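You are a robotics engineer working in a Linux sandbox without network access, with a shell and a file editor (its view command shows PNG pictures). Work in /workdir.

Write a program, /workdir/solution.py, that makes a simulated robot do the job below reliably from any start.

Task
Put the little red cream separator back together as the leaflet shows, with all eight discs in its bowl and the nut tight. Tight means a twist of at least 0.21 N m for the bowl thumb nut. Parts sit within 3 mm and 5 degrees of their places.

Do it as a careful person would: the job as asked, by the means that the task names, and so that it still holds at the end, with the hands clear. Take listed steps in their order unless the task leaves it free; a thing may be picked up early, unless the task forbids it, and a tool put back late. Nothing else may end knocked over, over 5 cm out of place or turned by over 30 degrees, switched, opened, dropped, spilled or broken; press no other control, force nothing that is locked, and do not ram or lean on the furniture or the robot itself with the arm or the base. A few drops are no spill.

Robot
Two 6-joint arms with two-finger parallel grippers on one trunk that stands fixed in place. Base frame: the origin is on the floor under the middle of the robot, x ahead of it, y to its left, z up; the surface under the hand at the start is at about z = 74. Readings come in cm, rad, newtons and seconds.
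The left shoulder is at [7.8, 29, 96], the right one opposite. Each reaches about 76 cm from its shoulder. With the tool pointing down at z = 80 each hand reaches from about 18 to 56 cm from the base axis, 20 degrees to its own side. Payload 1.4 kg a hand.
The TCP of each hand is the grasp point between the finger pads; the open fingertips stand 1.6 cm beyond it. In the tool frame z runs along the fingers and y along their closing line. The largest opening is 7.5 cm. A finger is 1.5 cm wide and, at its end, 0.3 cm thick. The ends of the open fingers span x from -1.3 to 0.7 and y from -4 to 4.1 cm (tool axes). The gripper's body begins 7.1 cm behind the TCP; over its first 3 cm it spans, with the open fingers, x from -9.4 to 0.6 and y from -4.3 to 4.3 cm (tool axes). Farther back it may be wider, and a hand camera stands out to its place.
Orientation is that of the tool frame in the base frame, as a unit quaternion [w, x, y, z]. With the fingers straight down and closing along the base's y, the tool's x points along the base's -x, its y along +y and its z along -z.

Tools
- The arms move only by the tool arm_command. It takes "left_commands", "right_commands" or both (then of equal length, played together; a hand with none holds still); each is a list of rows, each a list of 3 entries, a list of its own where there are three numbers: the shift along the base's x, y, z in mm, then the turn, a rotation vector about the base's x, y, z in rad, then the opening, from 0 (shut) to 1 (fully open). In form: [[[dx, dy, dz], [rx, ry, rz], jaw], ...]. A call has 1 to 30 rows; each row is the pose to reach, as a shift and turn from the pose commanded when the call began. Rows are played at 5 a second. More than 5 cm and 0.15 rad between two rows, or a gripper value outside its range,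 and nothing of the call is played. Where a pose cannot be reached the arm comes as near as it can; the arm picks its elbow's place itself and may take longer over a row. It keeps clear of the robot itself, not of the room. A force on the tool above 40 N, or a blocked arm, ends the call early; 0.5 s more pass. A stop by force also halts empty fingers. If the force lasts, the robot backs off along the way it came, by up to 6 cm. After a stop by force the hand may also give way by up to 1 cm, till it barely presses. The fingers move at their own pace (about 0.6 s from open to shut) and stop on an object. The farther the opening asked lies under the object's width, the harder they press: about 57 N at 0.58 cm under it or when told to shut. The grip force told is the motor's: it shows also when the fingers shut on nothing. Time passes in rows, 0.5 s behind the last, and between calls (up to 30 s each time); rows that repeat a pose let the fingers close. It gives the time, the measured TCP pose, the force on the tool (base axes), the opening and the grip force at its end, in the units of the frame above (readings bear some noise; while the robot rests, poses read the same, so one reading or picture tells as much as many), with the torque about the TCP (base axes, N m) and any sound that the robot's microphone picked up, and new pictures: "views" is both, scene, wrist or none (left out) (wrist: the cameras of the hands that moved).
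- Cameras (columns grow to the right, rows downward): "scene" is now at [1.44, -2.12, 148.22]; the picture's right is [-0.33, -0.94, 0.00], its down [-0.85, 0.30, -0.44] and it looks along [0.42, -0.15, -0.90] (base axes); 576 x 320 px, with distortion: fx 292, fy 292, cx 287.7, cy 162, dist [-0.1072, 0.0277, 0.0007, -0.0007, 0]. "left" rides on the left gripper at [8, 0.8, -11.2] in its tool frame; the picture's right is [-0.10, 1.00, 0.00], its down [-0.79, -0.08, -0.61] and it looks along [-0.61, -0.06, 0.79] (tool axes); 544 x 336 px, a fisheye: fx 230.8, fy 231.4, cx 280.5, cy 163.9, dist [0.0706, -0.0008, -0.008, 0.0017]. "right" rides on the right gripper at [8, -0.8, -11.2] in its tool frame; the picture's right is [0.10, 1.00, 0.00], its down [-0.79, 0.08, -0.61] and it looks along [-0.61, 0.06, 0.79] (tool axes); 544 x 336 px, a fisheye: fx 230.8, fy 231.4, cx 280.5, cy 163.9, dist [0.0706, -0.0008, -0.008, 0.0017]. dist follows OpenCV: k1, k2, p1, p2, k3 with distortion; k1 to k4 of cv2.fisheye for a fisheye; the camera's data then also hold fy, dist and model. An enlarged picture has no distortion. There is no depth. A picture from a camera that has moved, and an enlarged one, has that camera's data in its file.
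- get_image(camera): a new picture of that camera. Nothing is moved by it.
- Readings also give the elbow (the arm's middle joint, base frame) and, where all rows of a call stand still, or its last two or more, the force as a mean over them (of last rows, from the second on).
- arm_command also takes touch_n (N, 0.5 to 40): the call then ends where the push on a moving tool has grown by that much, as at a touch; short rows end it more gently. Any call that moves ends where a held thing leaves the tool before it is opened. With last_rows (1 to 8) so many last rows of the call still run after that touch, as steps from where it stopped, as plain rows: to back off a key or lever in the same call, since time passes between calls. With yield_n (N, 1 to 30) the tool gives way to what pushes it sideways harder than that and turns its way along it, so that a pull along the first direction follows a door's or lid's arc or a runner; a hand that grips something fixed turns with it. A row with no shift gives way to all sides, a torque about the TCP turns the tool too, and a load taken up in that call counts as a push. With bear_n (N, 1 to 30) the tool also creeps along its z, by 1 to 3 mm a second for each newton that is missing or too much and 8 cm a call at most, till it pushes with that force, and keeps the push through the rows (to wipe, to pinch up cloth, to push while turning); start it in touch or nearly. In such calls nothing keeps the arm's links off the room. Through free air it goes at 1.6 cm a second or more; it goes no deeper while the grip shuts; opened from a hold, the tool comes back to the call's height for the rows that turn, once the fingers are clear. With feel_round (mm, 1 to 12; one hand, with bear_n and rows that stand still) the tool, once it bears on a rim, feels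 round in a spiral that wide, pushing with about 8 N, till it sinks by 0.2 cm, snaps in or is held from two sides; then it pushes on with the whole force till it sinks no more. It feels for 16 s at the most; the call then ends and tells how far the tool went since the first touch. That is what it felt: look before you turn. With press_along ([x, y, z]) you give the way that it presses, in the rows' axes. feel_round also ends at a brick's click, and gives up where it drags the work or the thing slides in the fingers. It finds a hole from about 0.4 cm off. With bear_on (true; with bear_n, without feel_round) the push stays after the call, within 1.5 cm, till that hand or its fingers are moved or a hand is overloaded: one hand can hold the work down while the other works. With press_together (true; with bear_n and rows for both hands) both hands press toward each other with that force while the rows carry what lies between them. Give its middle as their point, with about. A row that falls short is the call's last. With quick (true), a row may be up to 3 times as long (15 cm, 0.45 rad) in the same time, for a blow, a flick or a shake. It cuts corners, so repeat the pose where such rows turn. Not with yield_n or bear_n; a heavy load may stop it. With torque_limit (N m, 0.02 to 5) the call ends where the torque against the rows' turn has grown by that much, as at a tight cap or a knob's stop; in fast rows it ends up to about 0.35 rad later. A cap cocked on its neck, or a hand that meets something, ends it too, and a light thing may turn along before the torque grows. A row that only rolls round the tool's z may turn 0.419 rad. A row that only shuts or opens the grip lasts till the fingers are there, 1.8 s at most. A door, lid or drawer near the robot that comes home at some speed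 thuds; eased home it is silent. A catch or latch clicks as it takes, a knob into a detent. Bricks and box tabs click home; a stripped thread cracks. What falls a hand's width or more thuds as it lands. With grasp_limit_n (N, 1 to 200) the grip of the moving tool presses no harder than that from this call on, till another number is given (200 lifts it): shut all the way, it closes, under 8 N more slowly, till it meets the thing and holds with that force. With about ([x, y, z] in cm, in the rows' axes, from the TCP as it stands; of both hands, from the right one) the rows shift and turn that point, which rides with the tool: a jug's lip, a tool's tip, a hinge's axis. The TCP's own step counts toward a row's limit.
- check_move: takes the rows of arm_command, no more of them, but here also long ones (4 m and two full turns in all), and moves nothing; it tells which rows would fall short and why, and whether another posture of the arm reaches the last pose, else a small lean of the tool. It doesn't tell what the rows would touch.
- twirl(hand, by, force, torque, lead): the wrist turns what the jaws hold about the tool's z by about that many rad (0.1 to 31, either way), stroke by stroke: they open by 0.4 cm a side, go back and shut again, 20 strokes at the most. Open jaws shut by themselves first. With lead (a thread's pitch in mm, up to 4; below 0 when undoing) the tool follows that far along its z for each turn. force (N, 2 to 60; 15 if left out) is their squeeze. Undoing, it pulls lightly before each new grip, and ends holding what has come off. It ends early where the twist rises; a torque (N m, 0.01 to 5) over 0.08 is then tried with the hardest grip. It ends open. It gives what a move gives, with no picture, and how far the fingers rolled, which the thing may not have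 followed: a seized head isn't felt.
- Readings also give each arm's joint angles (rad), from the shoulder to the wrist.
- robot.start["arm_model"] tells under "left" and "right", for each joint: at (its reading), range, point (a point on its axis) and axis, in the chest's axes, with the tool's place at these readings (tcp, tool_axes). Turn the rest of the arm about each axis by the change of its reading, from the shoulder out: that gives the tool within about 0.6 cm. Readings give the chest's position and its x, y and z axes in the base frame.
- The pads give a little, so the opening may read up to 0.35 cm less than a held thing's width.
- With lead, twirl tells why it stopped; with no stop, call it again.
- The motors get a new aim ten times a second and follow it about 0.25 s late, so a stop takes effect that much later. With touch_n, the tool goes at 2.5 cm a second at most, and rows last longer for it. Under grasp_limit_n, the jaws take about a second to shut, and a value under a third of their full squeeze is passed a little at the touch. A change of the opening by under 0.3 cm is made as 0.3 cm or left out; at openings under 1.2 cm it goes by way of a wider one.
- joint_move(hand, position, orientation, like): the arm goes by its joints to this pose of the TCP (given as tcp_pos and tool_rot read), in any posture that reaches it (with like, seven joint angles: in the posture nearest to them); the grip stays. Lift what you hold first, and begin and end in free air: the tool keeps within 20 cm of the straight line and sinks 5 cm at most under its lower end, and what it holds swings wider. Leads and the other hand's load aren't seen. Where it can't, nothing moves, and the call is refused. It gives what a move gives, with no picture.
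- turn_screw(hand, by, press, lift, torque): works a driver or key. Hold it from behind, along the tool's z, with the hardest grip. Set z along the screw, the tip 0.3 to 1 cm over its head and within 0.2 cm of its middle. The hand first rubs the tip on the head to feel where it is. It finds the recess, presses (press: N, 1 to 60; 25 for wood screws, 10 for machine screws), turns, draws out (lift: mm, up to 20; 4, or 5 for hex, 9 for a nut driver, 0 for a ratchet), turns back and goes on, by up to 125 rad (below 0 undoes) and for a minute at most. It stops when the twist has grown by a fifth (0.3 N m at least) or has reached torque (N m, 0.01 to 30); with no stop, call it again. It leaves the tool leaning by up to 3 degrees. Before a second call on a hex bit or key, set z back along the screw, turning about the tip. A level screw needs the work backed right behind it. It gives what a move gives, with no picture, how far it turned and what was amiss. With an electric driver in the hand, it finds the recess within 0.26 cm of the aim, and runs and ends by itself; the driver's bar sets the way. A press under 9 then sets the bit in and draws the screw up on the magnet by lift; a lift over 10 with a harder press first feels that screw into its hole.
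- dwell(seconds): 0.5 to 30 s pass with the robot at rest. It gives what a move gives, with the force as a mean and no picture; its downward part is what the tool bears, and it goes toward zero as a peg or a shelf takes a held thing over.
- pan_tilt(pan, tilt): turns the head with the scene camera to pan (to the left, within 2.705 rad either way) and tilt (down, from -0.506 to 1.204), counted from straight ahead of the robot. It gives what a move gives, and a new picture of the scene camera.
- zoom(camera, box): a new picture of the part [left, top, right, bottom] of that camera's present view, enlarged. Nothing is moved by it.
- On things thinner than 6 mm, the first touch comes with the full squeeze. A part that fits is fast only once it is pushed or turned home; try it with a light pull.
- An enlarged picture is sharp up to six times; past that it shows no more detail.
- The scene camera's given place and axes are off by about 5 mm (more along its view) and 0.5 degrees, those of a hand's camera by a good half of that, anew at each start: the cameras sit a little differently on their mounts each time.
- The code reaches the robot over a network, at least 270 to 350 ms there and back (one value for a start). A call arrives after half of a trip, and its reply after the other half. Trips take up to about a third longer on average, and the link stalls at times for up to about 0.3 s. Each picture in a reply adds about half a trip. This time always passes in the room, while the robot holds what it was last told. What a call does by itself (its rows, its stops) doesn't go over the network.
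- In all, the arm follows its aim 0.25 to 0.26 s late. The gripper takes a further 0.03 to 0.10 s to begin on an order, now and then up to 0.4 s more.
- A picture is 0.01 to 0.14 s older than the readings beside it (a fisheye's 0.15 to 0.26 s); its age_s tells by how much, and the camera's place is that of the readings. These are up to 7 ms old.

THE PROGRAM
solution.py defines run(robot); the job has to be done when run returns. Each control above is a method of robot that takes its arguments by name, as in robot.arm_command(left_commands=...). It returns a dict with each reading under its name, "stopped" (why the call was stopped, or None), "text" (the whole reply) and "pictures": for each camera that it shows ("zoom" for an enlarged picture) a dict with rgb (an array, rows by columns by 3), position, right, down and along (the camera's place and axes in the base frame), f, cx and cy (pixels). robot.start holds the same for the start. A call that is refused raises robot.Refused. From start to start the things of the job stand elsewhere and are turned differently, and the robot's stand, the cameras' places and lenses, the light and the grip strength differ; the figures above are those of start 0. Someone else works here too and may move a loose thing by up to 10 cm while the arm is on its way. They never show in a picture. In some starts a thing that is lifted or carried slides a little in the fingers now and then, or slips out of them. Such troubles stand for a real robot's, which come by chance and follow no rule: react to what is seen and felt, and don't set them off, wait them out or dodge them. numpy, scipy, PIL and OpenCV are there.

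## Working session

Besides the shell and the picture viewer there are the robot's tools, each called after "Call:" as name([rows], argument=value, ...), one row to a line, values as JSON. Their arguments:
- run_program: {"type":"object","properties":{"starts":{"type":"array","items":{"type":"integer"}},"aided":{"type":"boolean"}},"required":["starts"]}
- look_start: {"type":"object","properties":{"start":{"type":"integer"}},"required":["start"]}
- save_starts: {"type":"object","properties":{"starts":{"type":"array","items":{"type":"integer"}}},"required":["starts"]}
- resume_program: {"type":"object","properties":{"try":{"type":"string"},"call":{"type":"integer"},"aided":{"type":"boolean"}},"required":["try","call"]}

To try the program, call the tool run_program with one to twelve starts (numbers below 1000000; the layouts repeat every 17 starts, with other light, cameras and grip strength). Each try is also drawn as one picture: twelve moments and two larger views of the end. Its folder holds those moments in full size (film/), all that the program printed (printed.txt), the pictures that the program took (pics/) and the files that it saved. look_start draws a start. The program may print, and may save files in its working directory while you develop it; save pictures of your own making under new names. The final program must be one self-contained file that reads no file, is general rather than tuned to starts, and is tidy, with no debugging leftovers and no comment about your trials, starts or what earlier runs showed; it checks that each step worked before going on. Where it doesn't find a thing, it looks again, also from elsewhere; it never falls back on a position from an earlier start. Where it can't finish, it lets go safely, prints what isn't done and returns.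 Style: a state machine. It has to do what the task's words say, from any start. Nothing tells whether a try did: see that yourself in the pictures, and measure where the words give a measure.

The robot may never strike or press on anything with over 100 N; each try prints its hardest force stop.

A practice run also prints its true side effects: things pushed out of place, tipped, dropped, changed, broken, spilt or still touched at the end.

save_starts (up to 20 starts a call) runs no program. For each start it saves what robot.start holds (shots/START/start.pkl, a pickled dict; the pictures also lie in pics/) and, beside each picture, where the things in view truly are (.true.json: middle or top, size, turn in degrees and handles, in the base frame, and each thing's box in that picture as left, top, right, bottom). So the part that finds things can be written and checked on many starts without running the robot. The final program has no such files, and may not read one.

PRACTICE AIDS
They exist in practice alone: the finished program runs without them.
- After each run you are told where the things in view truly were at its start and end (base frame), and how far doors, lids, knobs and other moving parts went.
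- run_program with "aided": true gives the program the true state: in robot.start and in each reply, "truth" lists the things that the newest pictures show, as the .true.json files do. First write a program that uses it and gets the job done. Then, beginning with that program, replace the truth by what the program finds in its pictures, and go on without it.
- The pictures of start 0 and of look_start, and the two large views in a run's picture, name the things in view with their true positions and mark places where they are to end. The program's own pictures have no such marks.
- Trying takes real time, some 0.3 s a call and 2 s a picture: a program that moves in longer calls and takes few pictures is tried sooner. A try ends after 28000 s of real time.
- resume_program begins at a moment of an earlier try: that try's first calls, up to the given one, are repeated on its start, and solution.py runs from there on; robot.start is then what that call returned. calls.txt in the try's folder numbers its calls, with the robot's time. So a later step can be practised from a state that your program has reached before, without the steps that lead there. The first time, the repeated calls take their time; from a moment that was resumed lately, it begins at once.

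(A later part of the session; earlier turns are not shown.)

```bash
cd /workdir; cat dev/src/e_world.py dev/src/f_plan.py
```

```text
# ---------------------------------------------------------------- the things on the table

GOOD_FIT = 0.42     # share of an outline that has to lie on edges


class Part(Body):
    """A part with its estimated pose."""

    def __init__(self, kind, T):
        super().__init__(kind.pieces, T)
        self.kind = kind
        self.holder = None
        self.seated = False

    def correct(self, step):
        self.T = motion(step, self.position) @ self.T
        if self.holder:
            self.holder.T[:2, 3] = self.position[:2]

    def rates(self, pivot):
        return {self: carried(pivot - self.position)}


class World:
    """Where the parts are, kept up to date from pictures."""

    def __init__(self, robot):
        self.belief = Belief()
        self.head = Head(robot, self.belief)
        self.arms = [Arm(robot, side, self.belief) for side in ("left", "right")]
        self.parts, self.fixtures = [], []
        self.bracing = {}       # the arm that holds the bowl still, with its tool pose

    def of_kind(self, kind):
        return [part for part in self.parts if part.kind is kind]

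    @property
    def stand(self):
        return self.of_kind(STAND)[0]

    @property
    def tower(self):
        return [part for part in self.parts if part.seated]

    def on_tower(self, part):
        return level_distance(part.position, self.stand.position) < 3

    def put_in_holder(self, part):
        part.holder = Body(part.kind.holder, pose((*part.position[:2], MAT)) @ spin(yaw_of(self.stand.T)))

    def take_out(self, part):
        """The part is no longer where the map has it; its holder stays."""
        self.parts.remove(part)
        if part.holder:
            self.fixtures.append(part.holder)
        part.holder = None

    def bodies(self, without=()):
        holders = [part.holder for part in self.parts if part.holder]
        return [body for body in self.parts + holders + self.fixtures if body not in without]

    def screens(self, picture, subjects):
        """What may hide the subjects in the picture."""
        def cone(body):
            way = body.middle - picture.eye
            return way, np.linalg.norm(body.points() - body.middle, axis=1).max() / np.linalg.norm(way)

        cones = [cone(subject) for subject in subjects]
        screens = [body for body in self.bodies(subjects) for way, size in [cone(body)]
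                   if any(angle_between(way, other) < size + other_size for other, other_size in cones)]
        hands = [arm for arm in self.arms if arm is picture.source or arm in self.bracing]
        return screens + [gripper_body(arm.tool, arm.width) for arm in hands]

    def seen_rates(self, picture, part, pivot):
        """How errors make the part seem displaced in the picture."""
        rates = {member: -block for member, block in picture.source.camera_rates(pivot).items()}
        return {**rates, **(part.rates(pivot) if part else {})}

    @staticmethod
    def fit_noise(picture, pivot):
        way = pivot - picture.eye
        distance = np.linalg.norm(way)
        return spread(np.array([0.001, 0.001, 0.003]) * distance, 0.3 * DEG, swing(UP, way))

    def take_in(self, picture, rates, prior, fit):
        self.belief.update(rates, prior, fit)
        picture.T = picture.source.camera

    def fit(self, picture, part, others=(), tries=2):
        """Fits a part to the picture.  Returns the rates and the prior that go with the fit, too."""
        pivot = part.middle
        rates = self.seen_rates(picture, part, pivot)
        prior = self.belief.uncertainty(rates) + self.fit_noise(picture, pivot)
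        return rates, prior, match(picture, [part], self.screens(picture, [part]) + list(others), pivot, prior, tries)

    def observe(self, picture, part, others=(), tries=2):
        """Fits a part to the picture and learns from it if the fit is good."""
        rates, prior, fit = self.fit(picture, part, others, tries)
        if fit.support > GOOD_FIT:
            self.take_in(picture, rates, prior, fit)
        return fit

    def in_view(self, picture, count):
        """The parts that show best in the picture."""
        parts = [part for part in self.parts if picture.shows(picture.project(part.middle), 15)
                 and (part.middle - picture.eye) @ picture.T[:3, 2] > 3]
        parts.sort(key=lambda part: np.linalg.norm(part.middle - picture.eye) / np.sqrt(part.kind.shape.radius))
        return parts[:count]

    def locate_camera(self, picture):
        """Finds a camera's pose from all the parts that it shows.  Returns whether that worked."""
        parts = self.in_view(picture, 9)
        if not parts:
            return False
        pivot = np.mean([part.middle for part in parts], 0)
        rates = self.seen_rates(picture, None, pivot)
        noise = spread(0.3, 0.7 * DEG)
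        prior = self.belief.uncertainty({**rates, **self.stand.rates(pivot)}) + noise
        fit = match(picture, parts, self.screens(picture, parts), pivot, prior, tries=6)
        if fit.support < 0.3:
            return False
        self.take_in(picture, {**rates, **self.stand.rates(pivot)}, prior, fit)
        return sum(self.observe(picture, part, tries=1).support > GOOD_FIT for part in parts[:6]) >= 2

    # ------------------------------------------------------------ finding parts

    @staticmethod
    def resting_spread(part, leaning):
        turns = 3 * DEG if len(part.pieces) > 1 else 0.01 * DEG
        if leaning:
            return spread([0.5, 0.5, 0.5], [7 * DEG, 7 * DEG, turns])
        return spread([0.5, 0.5, 0.1 if part.kind is BASE else 0.03], [0.3 * DEG, 0.3 * DEG, turns])

    @staticmethod
    def turned_right(picture, kind, T):
        """The pose, turned so that a spout's tube or the stand's label lies where the picture has it."""
        if len(kind.pieces) == 1:
            return T
        angles = np.arange(-180, 180, 2) * DEG
        if kind is STAND:
            angles, colour = np.arange(120, 241) * DEG, "red"
            points = Lathe.revolve((5.45, 4), np.linspace(-32, 32, 33) * DEG)
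        else:
            colour = kind.colour
            points = np.array([(x, y, 2.5 - x / 9) for x in np.arange(6, 11.1, 0.5) for y in (-0.5, 0, 0.5)])
        poses = T @ spin(angles)
        places = apply_all(poses, points)
        shown = picture.coloured(picture.project(places), colour) != (kind is STAND)
        hidden = Body(solid(kind.shape), T).hides(places.reshape(-1, 3), picture.eye).reshape(shown.shape)
        scores = np.where(hidden, 0.4, shown).mean(1)
        return poses[np.convolve(np.pad(scores, 3, "wrap"), np.ones(7), "valid").argmax()]

    def may_lie(self, kind, T, leaning):
        """Tells whether the place is free; once a holder has been emptied, no more holders are assumed."""
        if kind.holder and self.fixtures and not leaning and not self.holders_at(T[:3, 3]):
            return False
        return all(level_distance(other.position, T[:3, 3]) > 0.75 * (other.kind.shape.radius + kind.shape.radius)
                   for other in self.parts)

    def holders_at(self, position):
        return [holder for holder in self.fixtures if level_distance(holder.position, position) < 1.5]

    def sightings(self, picture, kind, centre, reach, leaning):
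        """Parts of a kind that the picture seems to show round the centre, each with its support."""
        level = centre * [1, 1, 0] + UP * (MAT + (0 if leaning else kind.rest))
        guesses = [pose(level)]
        if leaning:
            guesses += [raised(pose(level, turn(13 * DEG * Lathe.revolve((1, 0), angle))), -0.2)
                        for angle in np.arange(6) * 60 * DEG]
        found = []
        for guess in guesses:
            poses = [T for T in search(picture, kind, guess, reach, kind.count + 1) if self.may_lie(kind, T, leaning)]
            for T in poses[:1] if leaning else poses:
                part = Part(kind, self.turned_right(picture, kind, T))
                if kind.holder and not leaning:
                    self.put_in_holder(part)
                screens = self.screens(picture, [part]) + ([part.holder] if part.holder else [])
                screens = [body for body in screens if getattr(body, "kind", None) is not kind]
                prior = self.resting_spread(part, leaning) + self.fit_noise(picture, part.middle)
                fit = match(picture, [part], screens, part.middle, prior, tries=int(leaning))
                shown = fit.count / len(part.outline(picture.eye)[0])
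                if fit.support > GOOD_FIT and shown > 0.45:
                    part.T = motion(fit.twist, part.middle) @ part.T
                    found.append((fit.support - 0.1 * (1 - shown), part, picture, leaning))
        return found

    def missing(self):
        return [kind for kind in KINDS if len(self.of_kind(kind)) < kind.count]

    def admit(self, sightings):
        """Takes the best sightings of missing parts whose places are free into the map."""
        for _, part, picture, leaning in sorted(sightings, key=lambda sighting: -sighting[0]):
            if part.kind in self.missing() and self.may_lie(part.kind, part.T, leaning):
                picture.T = picture.source.camera
                if part.holder:
                    self.fixtures = [body for body in self.fixtures if body not in self.holders_at(part.position)]
                if not leaning:
                    part.T = pose((*part.position[:2], MAT + part.kind.rest)) @ spin(yaw_of(part.T))
                self.parts.append(part)
                self.belief.renew(part, self.resting_spread(part, leaning))
                self.observe(picture, part, tries=1)

    def find_in(self, pictures, centre, reach):
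        """Looks for all missing parts: first upright, then leaning."""
        for leaning in (False, True):
            self.admit([sighting for kind in self.missing() for picture in pictures
                        for sighting in self.sightings(picture, kind, centre, reach, leaning)])
        return not self.missing()

    def find_tower(self):
        """Looks with the scene camera where the tower has been moved to.  Returns whether it was found."""
        tower, stand = self.tower, self.stand
        rim = [part for part in tower if part.kind.shape.radius > 5][-1]
        picture = self.head.look(rim.middle, 60)
        screens = self.bodies(tower)
        prior = spread([0.7, 0.7, 0.2], np.array([0.3, 0.3, 8]) * DEG)
        best = GOOD_FIT, None
        for T in search(picture, rim.kind, rim.T, (13, 13), 2):
            move = self.turned_right(picture, STAND, T @ inverse(rim.T) @ stand.T @ spin(-yaw_of(stand.T)))
            move = move @ inverse(stand.T)
            pivot = apply(move, stand.position)
            fit = match(picture, displaced(tower, move), screens, pivot, prior)
            best = max(best, (fit.support, motion(fit.twist, pivot) @ move), key=lambda option: option[0])
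        if best[1] is None:
            return False
        for part in tower:
            part.T = best[1] @ part.T
        self.belief.renew(stand, spread([0.6, 0.6, 0.2], np.array([0.4, 0.4, 3]) * DEG))
        for part in tower[1:]:
            self.belief.renew(part, spread(0.05, 0.5 * DEG), stand.rates(part.position))
        return True

# ---------------------------------------------------------------- choosing grips and ways

HEADINGS = np.arange(-180, 180, 10) * DEG
TILTS = np.arange(0, 61, 5) * DEG
CRUISE = MAT + 12.5         # nothing loose stands this tall
DECK = (16.5, 86.5)         # front and top of the plate that bears the arms


@dataclass
class Plan:
    cost: float
    arm: Arm
    hold: np.ndarray        # the tool in the part's frame
    target: np.ndarray      # the part where it is put
    contact: np.ndarray     # where the pads touch the part, in the tool frame


def clearance(world, points, radii=0.0, without=()):
    """For each row of points, the least gap between balls round them and the things in the room."""
    front = world.stand.position[0] + 19.5 + 0.2 * (points[..., 2] - TABLE)
    leaflet = np.max([front - points[..., 0], np.abs(points[..., 1] - world.stand.position[1]) - 20,
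                      points[..., 2] - 104], 0)
    gaps = (leaflet - radii).min(-1)
    low, high = points.reshape(-1, 3).min(0), points.reshape(-1, 3).max(0)
    for body in world.bodies(without):
        if level_distance(np.clip(body.middle, low, high), body.middle) < 19:
            gaps = np.minimum(gaps, (body.distance_from_above(points) - radii).min(-1))
    return gaps


def robot_clearance(world, arm, points, radii):
    """For each row of points, the least gap between balls round them and the rest of the robot."""
    gaps = [np.maximum(points[..., 0] - DECK[0], points[..., 2] - DECK[1]),
            np.maximum(level_distance(points, arm.turret) - 5.5, points[..., 2] - 101)]
    for other, tool in world.bracing.items():
        if other is not arm:
            (centres,), other_radii = other.balls(tool[None])
            gaps.append((np.linalg.norm(points[..., None, :] - centres, axis=-1) - other_radii).min(-1) - 0.4)
            gaps.append(gripper_body(tool, GRIPS[HOOD].width, palm=False).distance(points))
    return (np.min(gaps, 0) - radii).min(-1)


def hand_clearance(world, arm, tools, opening, touched=()):
    """Gap round the hand and wrist at each of the tool poses.  The fingers may come near what is touched."""
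    centres, radii = arm.balls(tools)
    fingers = apply_all(tools, finger_points(opening))
    return np.min([clearance(world, centres, radii), clearance(world, fingers, without=touched),
                   robot_clearance(world, arm, centres, radii), robot_clearance(world, arm, fingers, 0.0),
                   (centres[..., 2] - radii).min(1) - MAT], 0)


def holds(grip, side):
    """Tool poses in a part's frame: tilts by headings."""
    axes = tool_axes(*[angles.ravel() for angles in np.meshgrid(HEADINGS, TILTS)])
    contacts = np.repeat([pad_contact(grip.depth, tilt) for tilt in TILTS], len(HEADINGS), 0)
    return pose(UP * grip.height + side * grip.wall * axes[:, :, 1], axes) @ pose(-contacts)


def pose_costs(world, arm, tools, rise, opening, touched):
    """How awkward it is to come down by rise to each of the tool poses; infinite where it can't be done."""
    q, margin = arm.joints_for(tools)
    margin = np.minimum(margin, arm.joints_for(raised(tools, rise))[1])
    costs = np.full(len(tools), np.inf)
    able = margin > 0.03
    if able.any():
        gap = hand_clearance(world, arm, tools[able], opening, touched)
        twisted = q[able, 5] ** 2 + 4 * (q[able, 4] - np.pi / 2) ** 2
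        costs[able] = np.where(gap > 0.2, 4 * np.maximum(1 - margin[able] / 0.3, 0) ** 2
                               + 4 * np.maximum(1.3 - gap, 0) ** 2 + 0.6 * twisted, np.inf)
    return costs.reshape(-1, len(HEADINGS))


def grip_for(world, part):
    """The part's grip; a thin part that lies on the table is taken with the very tips."""
    grip = GRIPS[part.kind]
    if grip.depth > grip.height and not part.holder and not world.on_tower(part):
        return replace(grip, depth=grip.height, tilt=0)
    return grip


def pick_rise(part):
    """Height over the grip from which the hand looks at a part, and by which it lifts it."""
    return max(part.kind.shape.height - GRIPS[part.kind].height + 3.0, 4.5 if part.kind is PLUG else 3.5)


def best_plan(world, arm, part, target, rise, beneath, keep_bearing, failed):
    """The best way for the arm to take the part to the target, onto the parts beneath, or None.

    Grips like those of the plans that have failed count as worse.
    """
    grip = grip_for(world, part)
    touched = [part, part.holder] + beneath * bool(world.on_tower(part))
    best = None
    for side in (-1, 1) if grip.wall else (1,):
        tools = holds(grip, side)
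        picks = pose_costs(world, arm, part.T @ tools, pick_rise(part), grip.opening, touched)
        puts = pose_costs(world, arm, target @ tools, rise, grip.opening, beneath + [part])
        costs = picks + (puts if keep_bearing else puts.min(1, keepdims=True))
        costs += ((TILTS[:, None] / DEG - grip.tilt) / 15) ** 2
        for plan in failed:
            alike = np.linalg.norm(tools[:, :3, :3] - plan.hold[:3, :3], axis=(1, 2)) < 0.5
            costs += 2.0 * (plan.arm is arm) * alike.reshape(costs.shape)
        if part.kind is RING and part.holder:
            askew = np.abs(np.cos(HEADINGS + yaw_of(part.T) - yaw_of(part.holder.T)))
            costs += np.where(askew < 0.6, 30 * askew ** 2, np.inf)     # the fingers have to close between its bars
        if len(part.pieces) > 1:
            costs[:, -side * np.sin(HEADINGS) > 0.9] = np.inf
        tilt, heading = np.unravel_index(costs.argmin(), costs.shape)
        if costs[tilt, heading] < (best.cost if best else np.inf):
            turned = 0.0 if keep_bearing else HEADINGS[puts[tilt].argmin()] - HEADINGS[heading]
            best = Plan(costs[tilt, heading], arm, tools[tilt * len(HEADINGS) + heading], target @ spin(turned),
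                        pad_contact(grip.depth, TILTS[tilt]))
    return best


def best_stroke(world, arm, nut, touched):
    """The worth and the tool poses, in the nut's frame, of the arm's best clockwise stroke round the nut."""
    grip, best = GRIPS[NUT], (0.0, None)
    tools = holds(grip, 1).reshape(len(TILTS), len(HEADINGS), 4, 4)[TILTS < 40 * DEG]
    costs = pose_costs(world, arm, nut @ tools.reshape(-1, 4, 4), 2.5, grip.opening, touched)
    for tilt, first in zip(*np.nonzero(costs < 6)):
        turns = np.arange(first, first - 19, -1)
        turns = turns[:np.r_[costs[tilt, turns] < 6, False].argmin()]
        worth = (len(turns) - 1) * (1 - 0.08 * costs[tilt, turns].mean()) * np.cos(TILTS[tilt])
        best = max(best, (worth, tools[tilt, turns]), key=lambda option: option[0])
    return best


def best_brace(world, hood, nut, touched):
    """The arm that holds the hood from the side, its tool pose in the hood's frame, and the arm that turns the nut."""
    best = 0.0, None
    for (arm, turner), (height, tilt) in itertools.product((world.arms, world.arms[::-1]),
                                                           ((1.2, 80), (1.5, 85), (2.4, 88))):
        tools = pose(UP * height, tool_axes(HEADINGS, tilt * DEG)) @ pose((0, 0, -0.85))
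        costs, = pose_costs(world, arm, hood.T @ tools, 5.0, FULL_OPENING, [hood])
        if costs.min() < np.inf:
            world.bracing = {arm: hood.T @ tools[costs.argmin()]}
            worth = best_stroke(world, turner, nut, touched)[0] / (1 + 0.06 * costs.min())
            best = max(best, (worth, (arm, tools[costs.argmin()], turner)), key=lambda option: option[0])
            world.bracing = {}
    return best[1]


def route(world, arm, goal, load=None):
    """Legs that go up, across and down to the goal, as low as is safe.  load: a held body, in the tool frame."""
    start = arm.tool
    tips = np.vstack([finger_points(arm.width)] + ([load.points()] if load else []))
    best = -np.inf, None
    for extra in np.arange(0, 25, 3):
        rises = [np.clip(CRUISE + extra - apply(T, tips)[:, 2].min(), 0, 25) for T in (start, goal)]
        if level_distance(goal[:3, 3], start[:3, 3]) < 2.5:
            rises = [extra, extra]
        rises[1] = max(rises[1], 2.0 if load else 0.0)
        legs = [(raised(start, rises[0]), True, FAST), (raised(goal, rises[1]), False, FAST), (goal, True, BRISK)]
        joints = arm.trajectory(legs)
        tools = arm.calibration.true_poses(np.linspace(joints[:-1], joints[1:], 3)[:2].reshape(-1, 6), 0.0)
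        tools = np.concatenate([[start, goal], tools])
        gaps = np.minimum(hand_clearance(world, arm, tools, arm.width), clearance(world, apply_all(tools, tips)))
        away = [level_distance(tools[:, :3, 3], T[:3, 3]) for T in (start, goal)]
        spare = (gaps - np.min([gaps[k] - 0.3 + 0.5 * away[k] for k in (0, 1)], 0).clip(None, 2.5)).min()
        if spare >= 0:
            return legs
        best = max(best, (spare, legs), key=lambda option: option[0])
    return best[1]
```

```bash
cd /workdir; cat dev/dbg.py; cat dev/mock.py; cat dev/build.sh dev/resume.sh dev/lg.sh; cat dev/x7.py
```

```text
# ---- dev harness
import pickle, time, zlib, base64, traceback, io
np.set_printoptions(precision=2,suppress=True,linewidth=200)
class Counter:
    def __init__(s,robot,n=0): s._r=robot; s.n=n; s.start=robot.start; s.Refused=robot.Refused; s.clock=0
    def __getattr__(s,name):
        f=getattr(s._r,name)
        def g(**k):
            r=f(**k); REC.append((s.n+1,name,k,{a:b for a,b in r.items() if a!='pictures'})); s.n+=1; s.clock=r.get('clock',s.clock); s.truth=r.get('truth')
            if 'sound' in r.get('text','').lower() or 'heard' in r.get('text','').lower(): LOG.append(f"   [{s.n}] SOUND "+' | '.join(l for l in r['text'].split('\n') if 'sound' in l.lower() or 'heard' in l.lower())[:200])
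            if r.get('stopped') and 'by as much as was asked' not in r['stopped']: LOG.append(f"   [{s.n}] STOP "+str(r['stopped'])[:200])
            return r
        return g
LOG=[]; REC=[]
def fmt(x):
    if isinstance(x,Fit): return 'fit(%.2f/%d %s %s)'%(x.support,x.count,x.twist[:3].round(2),(x.twist[3:]/DEG).round(1))
    if isinstance(x,np.ndarray) and x.shape==(6,): return '%s %s'%(x[:3].round(2),(x[3:]/DEG).round(1))
    if isinstance(x,list): return ' '.join(fmt(y) for y in x)
    if isinstance(x,float): return '%.2f'%x
    return str(x)
TRUE_NAME={'thumb nut':'nut','float':'float','tank':'tank','plug':'plug'}
def truth_text(job,truth,what):
    if not truth or job.part is None: return ''
    if isinstance(truth,dict): truth=sum([v if isinstance(v,list) else [v] for v in truth.values()],[])
    if job.part.kind is NUT and not job.load: return ' '+' '.join('%s%s t%s y%s'%(t['name'][5:],np.array(t['centre']),t.get('tilt'),t.get('yaw')) for t in truth if isinstance(t,dict) and t.get('name') in('bowl base','bowl hood'))
    body=job.held if job.load else job.part; name=job.part.kind.name
    c=[t for t in truth if isinstance(t,dict) and TRUE_NAME.get(name,name) in t.get('name','') and 'centre' in t and (name!='float' or 'chamber' not in t['name'])]
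    if not c: return ''
    t=min(c,key=lambda t:np.linalg.norm(np.array(t['centre'])-body.middle))
    return ' T%s t%s y%s'%((np.array(t['centre'])-body.middle).round(2),t.get('tilt'),t.get('yaw'))+(' z%s'%t.get('foot_top_z') if what=='verify' else '')
def note(job,*what):
    n=job.robot.n; items=[]; tail=''
    for x in what:
        if isinstance(x,Picture):
            a=x.source if isinstance(x.source,Arm) else None
            d=dict(rgb=x.rgb,T=x.T.copy(),f=x.focal,c=x.centre,lens=x.lens,k=x.k,what=what[0],parts=[(p.kind.name,p.T.copy(),p.holder is not None) for p in job.world.parts],held=(job.part.kind.name,job.held.T) if job.load else None,tool=a.tool if a else None,width=a.width if a else None)
            d['rgb']=cv2.imencode('.png',x.rgb)[1].tobytes(); d['truth']=job.robot.__dict__.get('truth')
            pickle.dump(d,open(f'p{n:04d}.pkl','wb')); tail=truth_text(job,d['truth'],what[0])
        else: items.append(fmt(x))
    a=job.arm
    if a is not None and what[0] in('descend','closed','lifted','inserted','twist'): items.append('F%s g%.0f'%(np.array(a.reply[a.side+'_force']).round(0),a.reply.get(a.side+'_grip_force',0))+(' L'+fmt(a.lead) if what[0]=='lifted' and job.part.kind is TANK else ''))
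    LOG.append(f"  [{n} {job.robot.clock:.0f}s] "+' '.join(items)+tail)
Job.note=note
def statics():
    S={'k'+k.name:k for k in KINDS}; S.update({'p'+k.name:k.pieces for k in KINDS}); S.update({'s%d'%i:s for i,s in enumerate(STEPS)}); S.update(PEG=PEG,BARS=BARS,SOCKET=SOCKET,ringshape=RING.shape)
    S.update({'c'+n:v for n,v in globals().items() if isinstance(v,type) and n in('Job','World','Belief','Head','Arm','Part','Body','Plan','Kinematics','Calibration','Picture','Target','Stage')}); return S
def freeze(job):
    S={id(v):k for k,v in statics().items()}; S[id(job.robot)]='robot'
    class P(pickle.Pickler):
        def persistent_id(s,o):
            if isinstance(o,Picture): return 'view' if o is job.world.head.view else 'none'
            if isinstance(o,np.ndarray) and o.dtype==np.uint8 and o.ndim==3: return 'img%d,%d'%o.shape[:2]
            return S.get(id(o))
    b=io.BytesIO(); v=job.world.head.view; pickle.dump(None if v is None else dict(position=v.T[:3,3],right=v.T[:3,0],down=v.T[:3,1],along=v.T[:3,2],f=v.focal[0],fy=v.focal[1],cx=v.centre[0],cy=v.centre[1],model=v.lens,dist=v.k),b); P(b).dump(job); return zlib.compress(b.getvalue())
def thaw(blob,robot):
    b=io.BytesIO(zlib.decompress(blob)); v=pickle.load(b); S=statics(); S['robot']=robot; S['none']=None
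    if v: S['view']=Picture({**v,'rgb':np.zeros((320,576,3),np.uint8)})
    class U(pickle.Unpickler):
        def persistent_load(s,k): return np.zeros((*map(int,k[3:].split(',')),3),np.uint8) if k.startswith('img') else S[k]
    job=U(b).load()
    if v: S['view'].source=job.world.head
    return job
RESUME=None; STOP_AT=None; HOOK=None
def run(robot):
    if RESUME:
        n,name,blob=RESUME; robot=Counter(robot,n); job=thaw(base64.b64decode(blob),robot); state=getattr(job,name)
    else:
        robot=Counter(robot); job=Job(robot); state=job.survey
    t0=time.time(); end='done'
    try:
        if HOOK: state=HOOK(job,state)
        while state:
            name=state.__name__; k=len(STEPS)-len(job.steps)
            if name in('choose','insert','tighten','release','verify','grasp','align','aim','brace','reach_nut','screw'): open(f's{robot.n:04d}_{k}-{name}.bin','wb').write(freeze(job))
            if name=='choose' and STOP_AT is not None and k>=STOP_AT: end='stopped'; break
            if name=='approach' and job.plan: LOG.append(f"== step {k} {job.step.kind.name} {job.arm.side} cost {job.plan.cost:.1f} tilt {angle_between(job.plan.hold[:3,2],-UP)/DEG:.0f} at {job.part.position}")
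            elif name not in('choose','grasp','lift','carry','align','aim','insert','release','verify','next_step'): LOG.append('-> '+name)
            try: state=state()
            except Slipped: state=job.recover
            except Blocked: state=job.back_off; LOG.append('   BLOCKED lead '+fmt(twist_to(job.arm.read,job.arm.commanded))+' | '.join(l for l in job.arm.reply['text'].split('\n') if 'reach' in l)[:200])
            open('log.txt','w').write('\n'.join(LOG)+'\n')
    except Failure as f: end='FAILURE '+str(f)
    except Exception: end='CRASH '+traceback.format_exc()[-700:]
    pickle.dump((({a:b for a,b in robot.start.items() if a!='pictures'}),REC),open('rec.pkl','wb'))
    LOG.append(end); open('log.txt','w').write('\n'.join(LOG)+'\n')
    print(end,'| step',len(STEPS)-len(job.steps),'real %.0f s'%(time.time()-t0))
# offline dry run: ideal arms, vision stubbed; catches crashes, row limits and tells the robot time
import os,sys
exec(open('/workdir/dev/lay.py').read())
class Refused(Exception): pass
class Mock:
    Refused=Refused
    def __init__(s,job):
        s.job=job; s.start=job.robot.start; s.clock=0; s.cmd={a.side:a.read.copy() for a in job.world.arms}; s.w={'left':7.5,'right':7.5}; s.pics=0; s.turn=0
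    def reply(s,stopped=None):
        r=dict(clock=s.clock,stopped=stopped,text='',pictures={})
        for k,T in s.cmd.items():
            x,y,z,w=Rotation.from_matrix(T[:3,:3]).as_quat(); r.update({k+'_tcp_pos':T[:3,3].tolist(),k+'_tool_rot':[w,x,y,z],k+'_width':s.w[k],k+'_force':[0,0,0],k+'_wrist_torque':[0,0,0]})
        return r
    def arm_command(s,left_commands=None,right_commands=None,**o):
        stopped=None
        for k,rows in(('left',left_commands),('right',right_commands)):
            if not rows: continue
            assert len(rows)<=30
            P=[s.cmd[k]]+[motion(np.r_[np.array(a)/10,b],s.cmd[k][:3,3])@s.cmd[k] for a,b,_ in rows]
            for a,b in zip(P,P[1:]):
                t=twist_to(a,b); assert np.linalg.norm(t[:3])<5 and np.linalg.norm(t[3:])<.15,t
            arm=[a for a in s.job.world.arms if a.side==k][0]; m=arm.kinematics.solve(np.array(P))[1].min()
            if m<-.01: LOG.append('   MARGIN %.2f'%m)
            if 'torque_limit' in o:
                s.turn+=sum(np.linalg.norm(twist_to(a,b)[3:]) for a,b in zip(P,P[1:]))
                if s.turn>37: stopped='torque'; P=P[:2]
            s.cmd[k]=P[-1]; j=rows[-1][2]*7.5; s.w[k]=j if j>0 else 5.7 if s.job.step.kind is NUT and abs(P[-1][2,2])<.3 else s.job.grip.width-.1; s.clock+=.2*len(rows)+.9
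        return s.reply(stopped)
    def pic(s,camera):
        s.pics+=1; s.clock+=.5; a=[a for a in s.job.world.arms if a.side==camera][0]; T=s.cmd[camera]@a.told_mount
        return dict(rgb=np.zeros((544,544,3),np.uint8),position=T[:3,3],right=T[:3,0],down=T[:3,1],along=T[:3,2],f=400,cx=272,cy=272)
    def zoom(s,camera,box): return {**s.reply(),'pictures':{'zoom':s.pic(camera)}}
    def get_image(s,camera): return {**s.reply(),'pictures':{camera:s.pic(camera)}}
    def dwell(s,seconds): s.clock+=seconds; return s.reply()
def match(picture,bodies,screens,pivot,covariance,tries=3): return Fit(np.zeros(6),np.eye(6)*100,.7,300)
def dry(i):
    LOG.clear(); job=layout(i); del job.take_over; w=job.world
    for a in w.arms: a.commanded=a.read.copy()
    for p in w.parts: w.belief.renew(p,spread(.1,.01))
    r=Counter(Mock(job)); job.robot=r
    for a in w.arms: a.robot=r
    state=job.choose; t=time.process_time(); end='ok'
    try:
        while state:
            if state.__name__=='approach': LOG.append(f"== {job.step.kind.name} {job.arm.side} cost {job.plan.cost:.1f} tilt {angle_between(job.plan.hold[:3,2],-UP)/DEG:.0f}")
            state=state()
    except Exception: end=traceback.format_exc()[-900:]
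    open(f'log{i}.txt','w').write('\n'.join(LOG))
    return f'{i} {end} clock {r.clock:.0f} calls {r.n} pics {r._r.pics} cpu {time.process_time()-t:.0f} '+' '.join(l.strip() for l in LOG if 'MARGIN' in l or 'stroke' in l or 'brace ' in l or 'setback' in l)
if __name__=='__main__':
    os.makedirs('/tmp/mock',exist_ok=True); os.chdir('/tmp/mock')
    import multiprocessing as mp
    for r in mp.Pool(2).map(dry,[int(a) for a in sys.argv[1:]] or range(17)): print(r)
#!/bin/bash
# usage: dev/build.sh [extra files appended]
cd /workdir; cat dev/src/*.py > dev/core.py; cat dev/core.py "$@" > solution.py; python3 -m py_compile solution.py
#!/bin/bash
# usage: dev/resume.sh RUN CALL [extra files]
cd /workdir; f=$(ls runs/$1/s$(printf %04d $2)_*.bin | head -1); name=${f##*-}; name=${name%.bin}; shift 2
n=$(basename $f | cut -c2-5 | sed 's/^0*//')
echo "RESUME=($n,'$name','$(base64 -w0 $f)')" > /tmp/resume.py; dev/build.sh dev/dbg.py /tmp/resume.py "$@"; echo $f $(wc -c < solution.py)
#!/bin/bash
# dev/lg.sh RUN [from-pattern] : compact log
sed -n "/${2:-.}/,\$p" /workdir/runs/$1/log.txt | grep -v 'travel None' | sed 's/-0\. /0 /g; s/-0\.\]/0]/g; s/\([0-9]\)\. /\1 /g; s/\([0-9]\)\.\]/\1]/g; s/\([ [(-]\)0\./\1./g; s/  */ /g; s/\[ /[/g; s/ \]/]/g' | cut -c1-230
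def where(job):
    t=job.robot.start['truth']
    if isinstance(t,dict): t=sum([v if isinstance(v,list) else [v] for v in t.values()],[])
    return tuple(round(x) for x in [x for x in t if 'stand' in x['name']][0]['centre'][:2])
def HOOK(job,state):
    at=where(job)
    if at in((46,-10),(51,-15),(51,-5),(46,-20)): job.steps=STEPS[13:]
    else: job.steps=[s for s in STEPS[:13] if s.kind not in(DISC,DIVIDER)]
    def screw(self):
        stops=0
        for count in range(22):
            stopped=self.twist(15,.15,FAST) is not None; miss=self.measure_placed(); stops=stops+1 if stopped else 0
            if stops>1 or stopped and miss is not None and miss[2]<-.7: break
            if count==7 and miss is not None and miss[2]>-.12: return None
        return self.tighten
    def tighten(self):
        for force,torque in ((35,.3),(35,.3))+((50,.45),(60,.7),(60,1.1))*(at==(41,-10)):
            self.note('try',torque); self.twist(force,torque,1.0,8); self.measure_placed()
        self.arm.move([(raised(self.arm.tool,4.0),True,BRISK)]); self.park(self.arm); self.unbrace()
        return self.next_step
    Job.screw=screw; Job.tighten=tighten
    return state
```

```bash
cd /workdir; ls runs | tail -30; dev/lg.sh 024_start0 "== step 4\|brace" | cut -c1-200 | tail -70
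```

```text
017_start9
018_start0
018_start13
018_start4
018_start9
019_start13
020_start0
020_start13
020_start4
020_start9
021_start0
022_start0
022_start11
022_start14
022_start3
022_start4
023_start0
024_start0
024_start11
024_start14
024_start16
024_start3
024_start4
024_start6
024_start9
025_start0
025_start16
025_start3
025_start4
026_start0
-> brace
 [78 195s] brace left 85.00
 [96 238s] hover fit(.86/123 [-.06 0 .03] [-.1 .2 0]) fit(.80/157 [-.03 .09 -.05] [-.1 -.1 0]) base[41 -9.9 86.2] t0 y-111.0 hood[41 -9.9 87.1] t1 y-100.0
 [107 251s] hover fit(.72/60 [.05 .07 -.04] [.2 0 0]) fit(.79/106 [.02 .02 0] [0 0 0]) base[41 -9.9 86.2] t0 y-111.0 hood[41 -9.9 87.1] t1 y-100.0
 [108 253s] at grip [-.03 -.02 -.16] [.2 0 0]
 [109 255s] closed 5.86 [-.03 -.06 -.26] [0 .3 -.1] F[0 -1 0] g28
 [110 256s] descend [.04 -.15 -.31] [-.8 -.3 -.1] F[-1 1 2] g28
-> reach_nut
 [110 256s] stroke right 19 10.00
 [112 264s] verify fit(.57/95 [.01 -.01 .01] [1.7 .8 0]) [0 .04 0] [1.4 .5 0] base[41 -10 86.2] t0 y-110.0 hood[41 -10 87.1] t0 y-100.0
-> screw
 [114 269s] closed 3.02 -.02 .00 .01 F[-2 0 0] g12
 [115 279s] twist 18 -.03 .11 .10 [-.14 .12 -.38] [.3 -.2 1.3] .01 -.10 -.03 F[-1 -1 1] g11
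 [118 288s] verify fit(.55/87 [-.02 -.04 -.03] [.3 .2 0]) [-.02 0 -.02] [1.7 .7 0] base[41 -10 86.2] t0 y-114.0 hood[41.1 -10 87.1] t0 y-100.0
 [120 292s] closed 2.83 -.01 -.04 .04 F[0 -1 0] g16
 [121 304s] twist 18 -.04 .16 .07 [-.09 -.01 -.29] [-.3 -.6 1.1] .04 -.03 -.07 F[-2 -2 1] g16
 [124 313s] verify fit(.54/87 [0 -.06 -.05] [-.5 -.3 0]) [-.02 -.05 -.07] [1.2 .4 0] base[41 -10 86.2] t0 y-116.0 hood[41.1 -10 87.1] t1 y-100.0
 [127 318s] closed 2.83 .02 -.02 .04 F[1 1 1] g14
 [128 330s] twist 18 -.09 .11 .04 [.01 -.15 .06] [-.1 -.6 .8] .04 .04 .02 F[2 0 3] g14
 [131 339s] verify fit(.57/83 [.01 -.02 -.06] [0 .1 0]) [-.01 -.07 -.13] [1.3 .5 0] base[41 -10 86.2] t0 y-117.0 hood[41.1 -10.1 87.1] t1 y-100.0
 [133 343s] closed 2.86 -.02 .09 -.03 F[2 0 -1] g16
 [134 354s] twist 18 -.07 .08 .06 [-.05 -.12 -.2] [-.2 -.1 .9] .06 -.02 .00 F[-1 -1 0] g15
 [137 362s] verify fit(.59/84 [-.01 .02 -.09] [.1 .1 0]) [-.01 -.05 -.21] [1.4 .6 0] base[41 -10 86.2] t0 y-118.0 hood[41.1 -10.1 87.1] t1 y-100.0
 [139 366s] closed 2.83 .01 -.03 -.03 F[1 0 0] g14
 [140 376s] twist 18 -.12 .01 .07 [-.03 -.23 -.24] [-.5 -.5 1.2] .05 .02 .04 F[1 -1 2] g13
 [143 385s] verify fit(.56/84 [-.01 .02 -.1] [0 -.1 0]) [-.02 -.03 -.3] [1.5 .5 0] base[41 -10 86.2] t0 y-119.0 hood[41.1 -10.1 87.1] t1 y-100.0
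 [145 389s] closed 2.83 .01 -.01 -.01 F[-1 -1 0] g15
 [146 399s] twist 18 -.05 .01 .09 [-.03 -.08 -.15] [-.6 -.3 1.2] -.01 -.03 .00 F[3 1 3] g15
 [149 407s] verify fit(.52/84 [.01 -.02 -.05] [.1 0 0]) [-.01 -.05 -.35] [1.5 .5 0] base[41 -10 86.2] t0 y-120.0 hood[41.1 -10.1 87.1] t1 y-100.0
 [151 412s] closed 2.83 .04 -.03 .00 F[1 1 1] g14
 [152 423s] twist 18 -.13 .01 .07 [.05 -.26 -.06] [-.4 -.3 .7] .02 .01 -.04 F[0 0 2] g15
 [155 432s] verify fit(.59/87 [.01 .02 -.11] [.3 -.1 0]) [.01 -.03 -.45] [1.8 .4 0] base[41 -10 86.2] t0 y-121.0 hood[41.1 -10.1 87.1] t1 y-100.0
 [157 436s] closed 2.86 .01 .05 .01 F[1 -1 -1] g15
 [158 447s] twist 18 -.08 .04 .05 [-.03 -.12 -.28] [-.4 -.4 1.1] .04 .00 -.04 F[-1 -2 1] g15
 [161 456s] verify fit(.57/84 [0 -.02 -.05] [.1 -.4 0]) [.01 -.05 -.5] [1.9 0 0] base[41 -10 86.2] t0 y-122.0 hood[41.1 -10.1 87.1] t1 y-100.0
 [163 460s] closed 2.83 -.01 .01 -.01 F[1 0 0] g15
 [164] STOP stopped in row 7 (right hand): the torque grew by the amount asked; the commanded pose is now the measured one
 [164 463s] twist 2 -.04 .04 -.07 [.1 .12 .1] [-.1 -.8 -1.6] .05 .03 -.02 F[0 0 1] g14
 [169 469s] verify fit(.61/87 [.01 .02 -.05] [.3 .1 0]) [.02 -.03 -.54] [2.2 .1 0] base[41 -10.1 86.2] t0 y-122.0 hood[41.1 -10.1 87.1] t1 y-100.0
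 [171 474s] closed 3.05 .01 -.04 .00 F[-1 0 0] g9
 [172 484s] twist 18 -.05 -.02 .06 [-.03 -.09 -.07] [-.2 -.3 1.1] .02 -.01 -.03 F[0 0 2] g9
 [175 493s] verify fit(.56/87 [0 -.01 -.06] [-.1 -.4 0]) [.02 -.04 -.6] [2.2 -.2 0] base[41 -10.1 86.2] t0 y-123.0 hood[41.1 -10.1 87.1] t1 y-100.0
 [177 497s] closed 3.02 -.01 .00 .00 F[1 0 1] g13
 [178 508s] twist 18 -.04 .05 .06 [-.06 -.24 -.24] [-.7 -.5 .8] .05 -.01 .00 F[1 -1 0] g13
 [183 519s] verify fit(.55/87 [.01 -.02 -.07] [-.1 -.1 0]) [.03 -.05 -.67] [2.1 -.3 0] base[41 -10.1 86.2] t0 y-127.0 hood[41.1 -10.1 87.1] t1 y-100.0
 [185 523s] closed 3.02 .01 .06 -.02 F[1 1 0] g12
 [186 533s] twist 18 -.03 -.06 .05 [-.05 -.12 -.12] [-.7 -.6 .9] -.01 -.03 .02 F[-1 -2 1] g11
 [189 541s] verify fit(.57/87 [.01 -.03 -.04] [-.3 0 0]) [.04 -.09 -.71] [1.8 -.3 0] base[41 -10.1 86.2] t0 y-129.0 hood[41.1 -10.1 87.1] t1 y-100.0
 [191 546s] closed 3.00 -.01 -.04 .00 F[0 0 0] g11
 [192 556s] twist 18 -.05 .04 .16 [.01 -.26 -.09] [-.6 -.7 1.5] .01 -.01 -.07 F[2 0 3] g10
 [195 564s] verify fit(.55/87 [-.03 .05 -.09] [-.3 -.2 0]) [.01 -.05 -.8] [1.6 -.5 0] base[41 -10 86.2] t0 y-133.0 hood[41.1 -10.1 87.1] t0 y-100.0
 [197 569s] closed 2.83 .00 -.02 .02 F[-2 -1 0] g14
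 [198] STOP stopped in row 22 (right hand): the held thing left the tool; the commanded pose is now the measured one
-> recover
 [198 576s] setback keeps slipping out of the fingers
-> look_around
 [202 586s] around False base[41 -9.9 86.2] t1 y-133.0 hood[41 -10 87.1] t1 y-100.0
-> look_elsewhere
FAILURE not found: thumb nut
```

```bash
cd /workdir; cat dev/lay.py; cat dev/rec.py; cat dev/show.py | head -50
```

```text
import json,pickle,glob,sys
exec(open('/workdir/dev/core.py').read()); exec(open('/workdir/dev/dbg.py').read())
K={k.name:k for k in KINDS}; K['separator stand']=STAND
def snapshot(f):
    class R: start=None; n=0; clock=0
    return thaw(open(f,'rb').read(),R())
REL={BASE:[(8.5,13)],RING:[(9,21.5)],DIVIDER:[(1.2,21.5)],DISC:[(x,y) for x in(-14,-6.5) for y in(13.5,21.5,29.5,37.5)],SKIM_SPOUT:[(-12.5,-15)],CREAM_SPOUT:[(-.5,-15)],FLOAT:[(10,-13)],PLUG:[(9.5,-22)],NUT:[(1.2,36.5)],HOOD:[(7.5,39)],CHAMBER:[(-15,-37)],TANK:[(4,-37)]}
def layout(i):
    d={}
    for c in ['scene','left','right']:
        for t in json.load(open(f'/workdir/shots/{i}/pics/000_{c}.true.json'))['things']: d[t['name']]=t
    class R: start=pickle.load(open(f'/workdir/shots/{i}/start.pkl','rb')); n=0; clock=0
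    job=Job(R); w=job.world; st=d['separator stand']; S=pose((*st['centre'][:2],MAT))@spin((st['yaw']+90)*DEG)
    w.parts=[Part(STAND,S@spin(np.pi))]; w.stand.seated=True
    for k,ps in REL.items():
        for p in ps:
            T=S@pose((*p,k.rest))@spin(-90*DEG)
            if k in(HOOD,CHAMBER,TANK,BASE) and k.name in d: T[:2,3]=d[k.name]['centre'][:2]
            w.parts.append(Part(k,T))
            if k.holder: w.put_in_holder(w.parts[-1])
    for a in w.arms: a.calibrated=True; a.take_pose(a.parked())
    job.take_over=lambda a:setattr(job,'arm',a)
    return job
import pickle,sys,numpy as np
run,side,a,b=sys.argv[1],sys.argv[2],int(sys.argv[3]),int(sys.argv[4])
s,rec=pickle.load(open(f'/workdir/runs/{run}/rec.pkl','rb'))
f=lambda x,n=2:' '.join('%g'%round(v,n) for v in x) if x is not None else '-'
for n,name,k,r in rec:
    if a<=n<=b:
        rows=k.get(side+'_commands')
        if name=='arm_command' and not rows: print(n,'other'); continue
        if name!='arm_command': print(n,name); continue
        print(n,'%.0fs'%r['clock'],len(rows),'d[%s|%s] j%.2f'%(f(rows[-1][0],0),f(np.degrees(rows[-1][1]),0),rows[-1][2]),'p[%s]'%f(r[side+'_tcp_pos']),'F[%s]'%f(r[side+'_force'],0),'M[%s]'%f(r[side+'_wrist_torque']),'w%.2f'%r[side+'_width'],'q[%s]'%f(np.array(r[side+'_joint angles'])[[0,1,3,4,5,6]]),(r['stopped'] or '')[:50],'REACH' if 'out of reach' in r['text'] else '')
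import sys,pickle
from draw import *
K={k.name:k for k in KINDS}
def bodies(d):
    B=[Body(K[n].pieces,T) for n,T,h in d['parts']]
    if d['held']: B.append(Body(K[d['held'][0]].pieces,d['held'][1]))
    return B
def one(f,raw=False,k=1,gamma=.8):
    d=pickle.load(open(f,'rb')); p=undump(d); B=bodies(d)
    sc=[gripper_body(d['tool'],d['width'])] if d['tool'] is not None else []
    im=overlay(p,[] if raw else B,sc,k=k,gamma=gamma)
    cv2.putText(im,f.split('/')[-2][-9:]+' '+f.split('/')[-1][1:5]+' '+d['what'],(4,14),0,.5,(255,255,0),1); return im
if __name__=='__main__':
    a=sys.argv[1:]; raw='-r' in a; k=2 if '-2' in a else 1; a=[x for x in a if x[0]!='-']
    ims=[]
    for x in a:
        r,ns=x.split(':'); import glob; D=glob.glob(f'/workdir/runs/{r}')[0]
        ims+=[one(f'{D}/p{int(n):04d}.pkl',raw,k) for n in ns.split(',')]
    save(ims,cols=min(len(ims),3 if len(ims)!=4 else 2))
```

```bash
cd /workdir; dev/lg.sh 024_start9 "brace" | cut -c1-150 | tail -16; echo; dev/lg.sh 024_start11 "brace" | cut -c1-150 | tail -12; python3 dev/rec.py 024_start0 right 196 199; cat runs/024_start0/calls.txt | sed -n 196,200p | cut -c1-300; ls runs/024_start0 | grep bin | tail -5
```

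```text
 [158 463s] twist 18 .02 -.07 .02 [.08 -.05 -.08] [-.1 0 .5] .00 .08 -.03 F[-1 0 2] g11
 [161 471s] verify fit(.61/80 [.03 -.05 -.05] [-.2 -.3 0]) [.09 -.22 -.55] [-.7 -.3 0] base[41.1 -20.1 86.2] t0 y-114.0 hood[41.2 -20.1 87.2] t2 y-19.
 [163 475s] closed 2.84 -.03 -.05 .03 F[0 0 0] g16
 [164 485s] twist 18 .01 .01 .02 [.08 -.24 -.07] [.3 -.4 .6] .05 .12 -.01 F[-1 0 2] g15
 [167 494s] verify fit(.62/80 [.01 -.04 -.03] [-.3 0 0]) [.1 -.25 -.58] [-1 -.4 0] base[41.1 -20.1 86.2] t0 y-115.0 hood[41.2 -20.1 87.1] t1 y-19.0
 [169 498s] closed 2.84 .01 .03 -.04 F[3 0 0] g16
 [170 509s] twist 18 .02 -.02 .12 [.04 -.27 -.15] [-.1 -.2 1.3] -.03 .16 -.09 F[2 1 2] g15
 [173 518s] verify fit(.63/80 [-.01 .02 -.07] [-.3 -.2 0]) [.1 -.24 -.65] [-1.3 -.6 0] base[41.1 -20.1 86.2] t1 y-115.0 hood[41.1 -20.1 87.1] t1 y-19.
 [175 522s] closed 2.86 .03 -.09 .04 F[-1 0 0] g16
 [176] STOP stopped in row 23 (right hand): the held thing left the tool; the commanded pose is now the measured one
-> recover
 [176 529s] setback keeps slipping out of the fingers
-> look_around
 [180 538s] around False base[40.9 -20.1 86.2] t2 y-116.0 hood[41 -20.1 87.1] t2 y-20.0
-> look_elsewhere
FAILURE not found: thumb nut

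 [246 532s] verify fit(.00/0 [0 0 0] [0 0 0]) [.02 .05 -.2] [1 .6 0] base[50.3 -.6 86.2] t1 y-119.0 hood[50.3 -.5 87.1] t1 y40.0
-> tighten
 [246 532s] try .30
 [248 536s] closed 2.83 -.01 .00 .02 F[-1 2 1] g29
 [249 544s] twist 5 -.03 -.14 .11 [.02 .28 -.37] [0 .2 .8] -.04 .08 .00 F[-10 6 1] g29
 [252 548s] verify fit(.00/0 [0 0 0] [0 0 0]) [.02 .05 -.2] [1 .6 0] base[50.3 -.6 86.2] t0 y-120.0 hood[50.3 -.5 87.1] t1 y40.0
 [252 548s] try .30
 [255 553s] closed 2.80 -.01 -.07 -.01 F[-3 3 0] g30
 [256 560s] twist 5 -.05 -.03 .08 [.07 -.06 .17] [-.2 -.3 .8] -.03 .04 .01 F[-4 3 0] g30
 [259 565s] verify fit(.00/0 [0 0 0] [0 0 0]) [.02 .05 -.2] [1 .6 0] base[50.3 -.6 86.2] t0 y-121.0 hood[50.3 -.5 87.1] t1 y40.0
-> finish
done
196 567s 1 d[-1 1 -0|0 0 0] j0.57 p[40.61 -10.39 92.11] F[-2 -2 -1] M[-0.01 -0.04 -0.02] w4.34 q[0.54 0.52 1.39 1.18 1.39 -1.14]  
197 569s 2 d[0 0 -0|-0 -0 -0] j0.00 p[40.7 -10.28 92.11] F[-2 -1 -0] M[0 -0.02 0.02] w2.83 q[0.54 0.52 1.39 1.18 1.39 -1.16]  
198 576s 29 d[5 7 -5|-2 3 -180] j0.00 p[42.72 -11.23 92.09] F[-0 -0 0] M[0 0.03 0.01] w0.00 q[0.47 0.51 1.4 1.12 1.8 1.18] stopped in row 22 (right hand): the held thing lef 
199 577s 2 d[0 0 -0|0 0 0] j0.57 p[42.47 -11.13 92.01] F[-0 -1 -1] M[0 -0.04 -0.02] w4.27 q[0.47 0.51 1.4 1.12 1.79 1.18]  
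196 566.7 s arm_command
197 569.0 s arm_command
198 575.5 s arm_command
199 577.2 s arm_command
200 579.6 s arm_command
s0075_18-release.bin
s0077_18-verify.bin
s0078_18-brace.bin
s0110_18-reach_nut.bin
s0112_18-screw.bin
```

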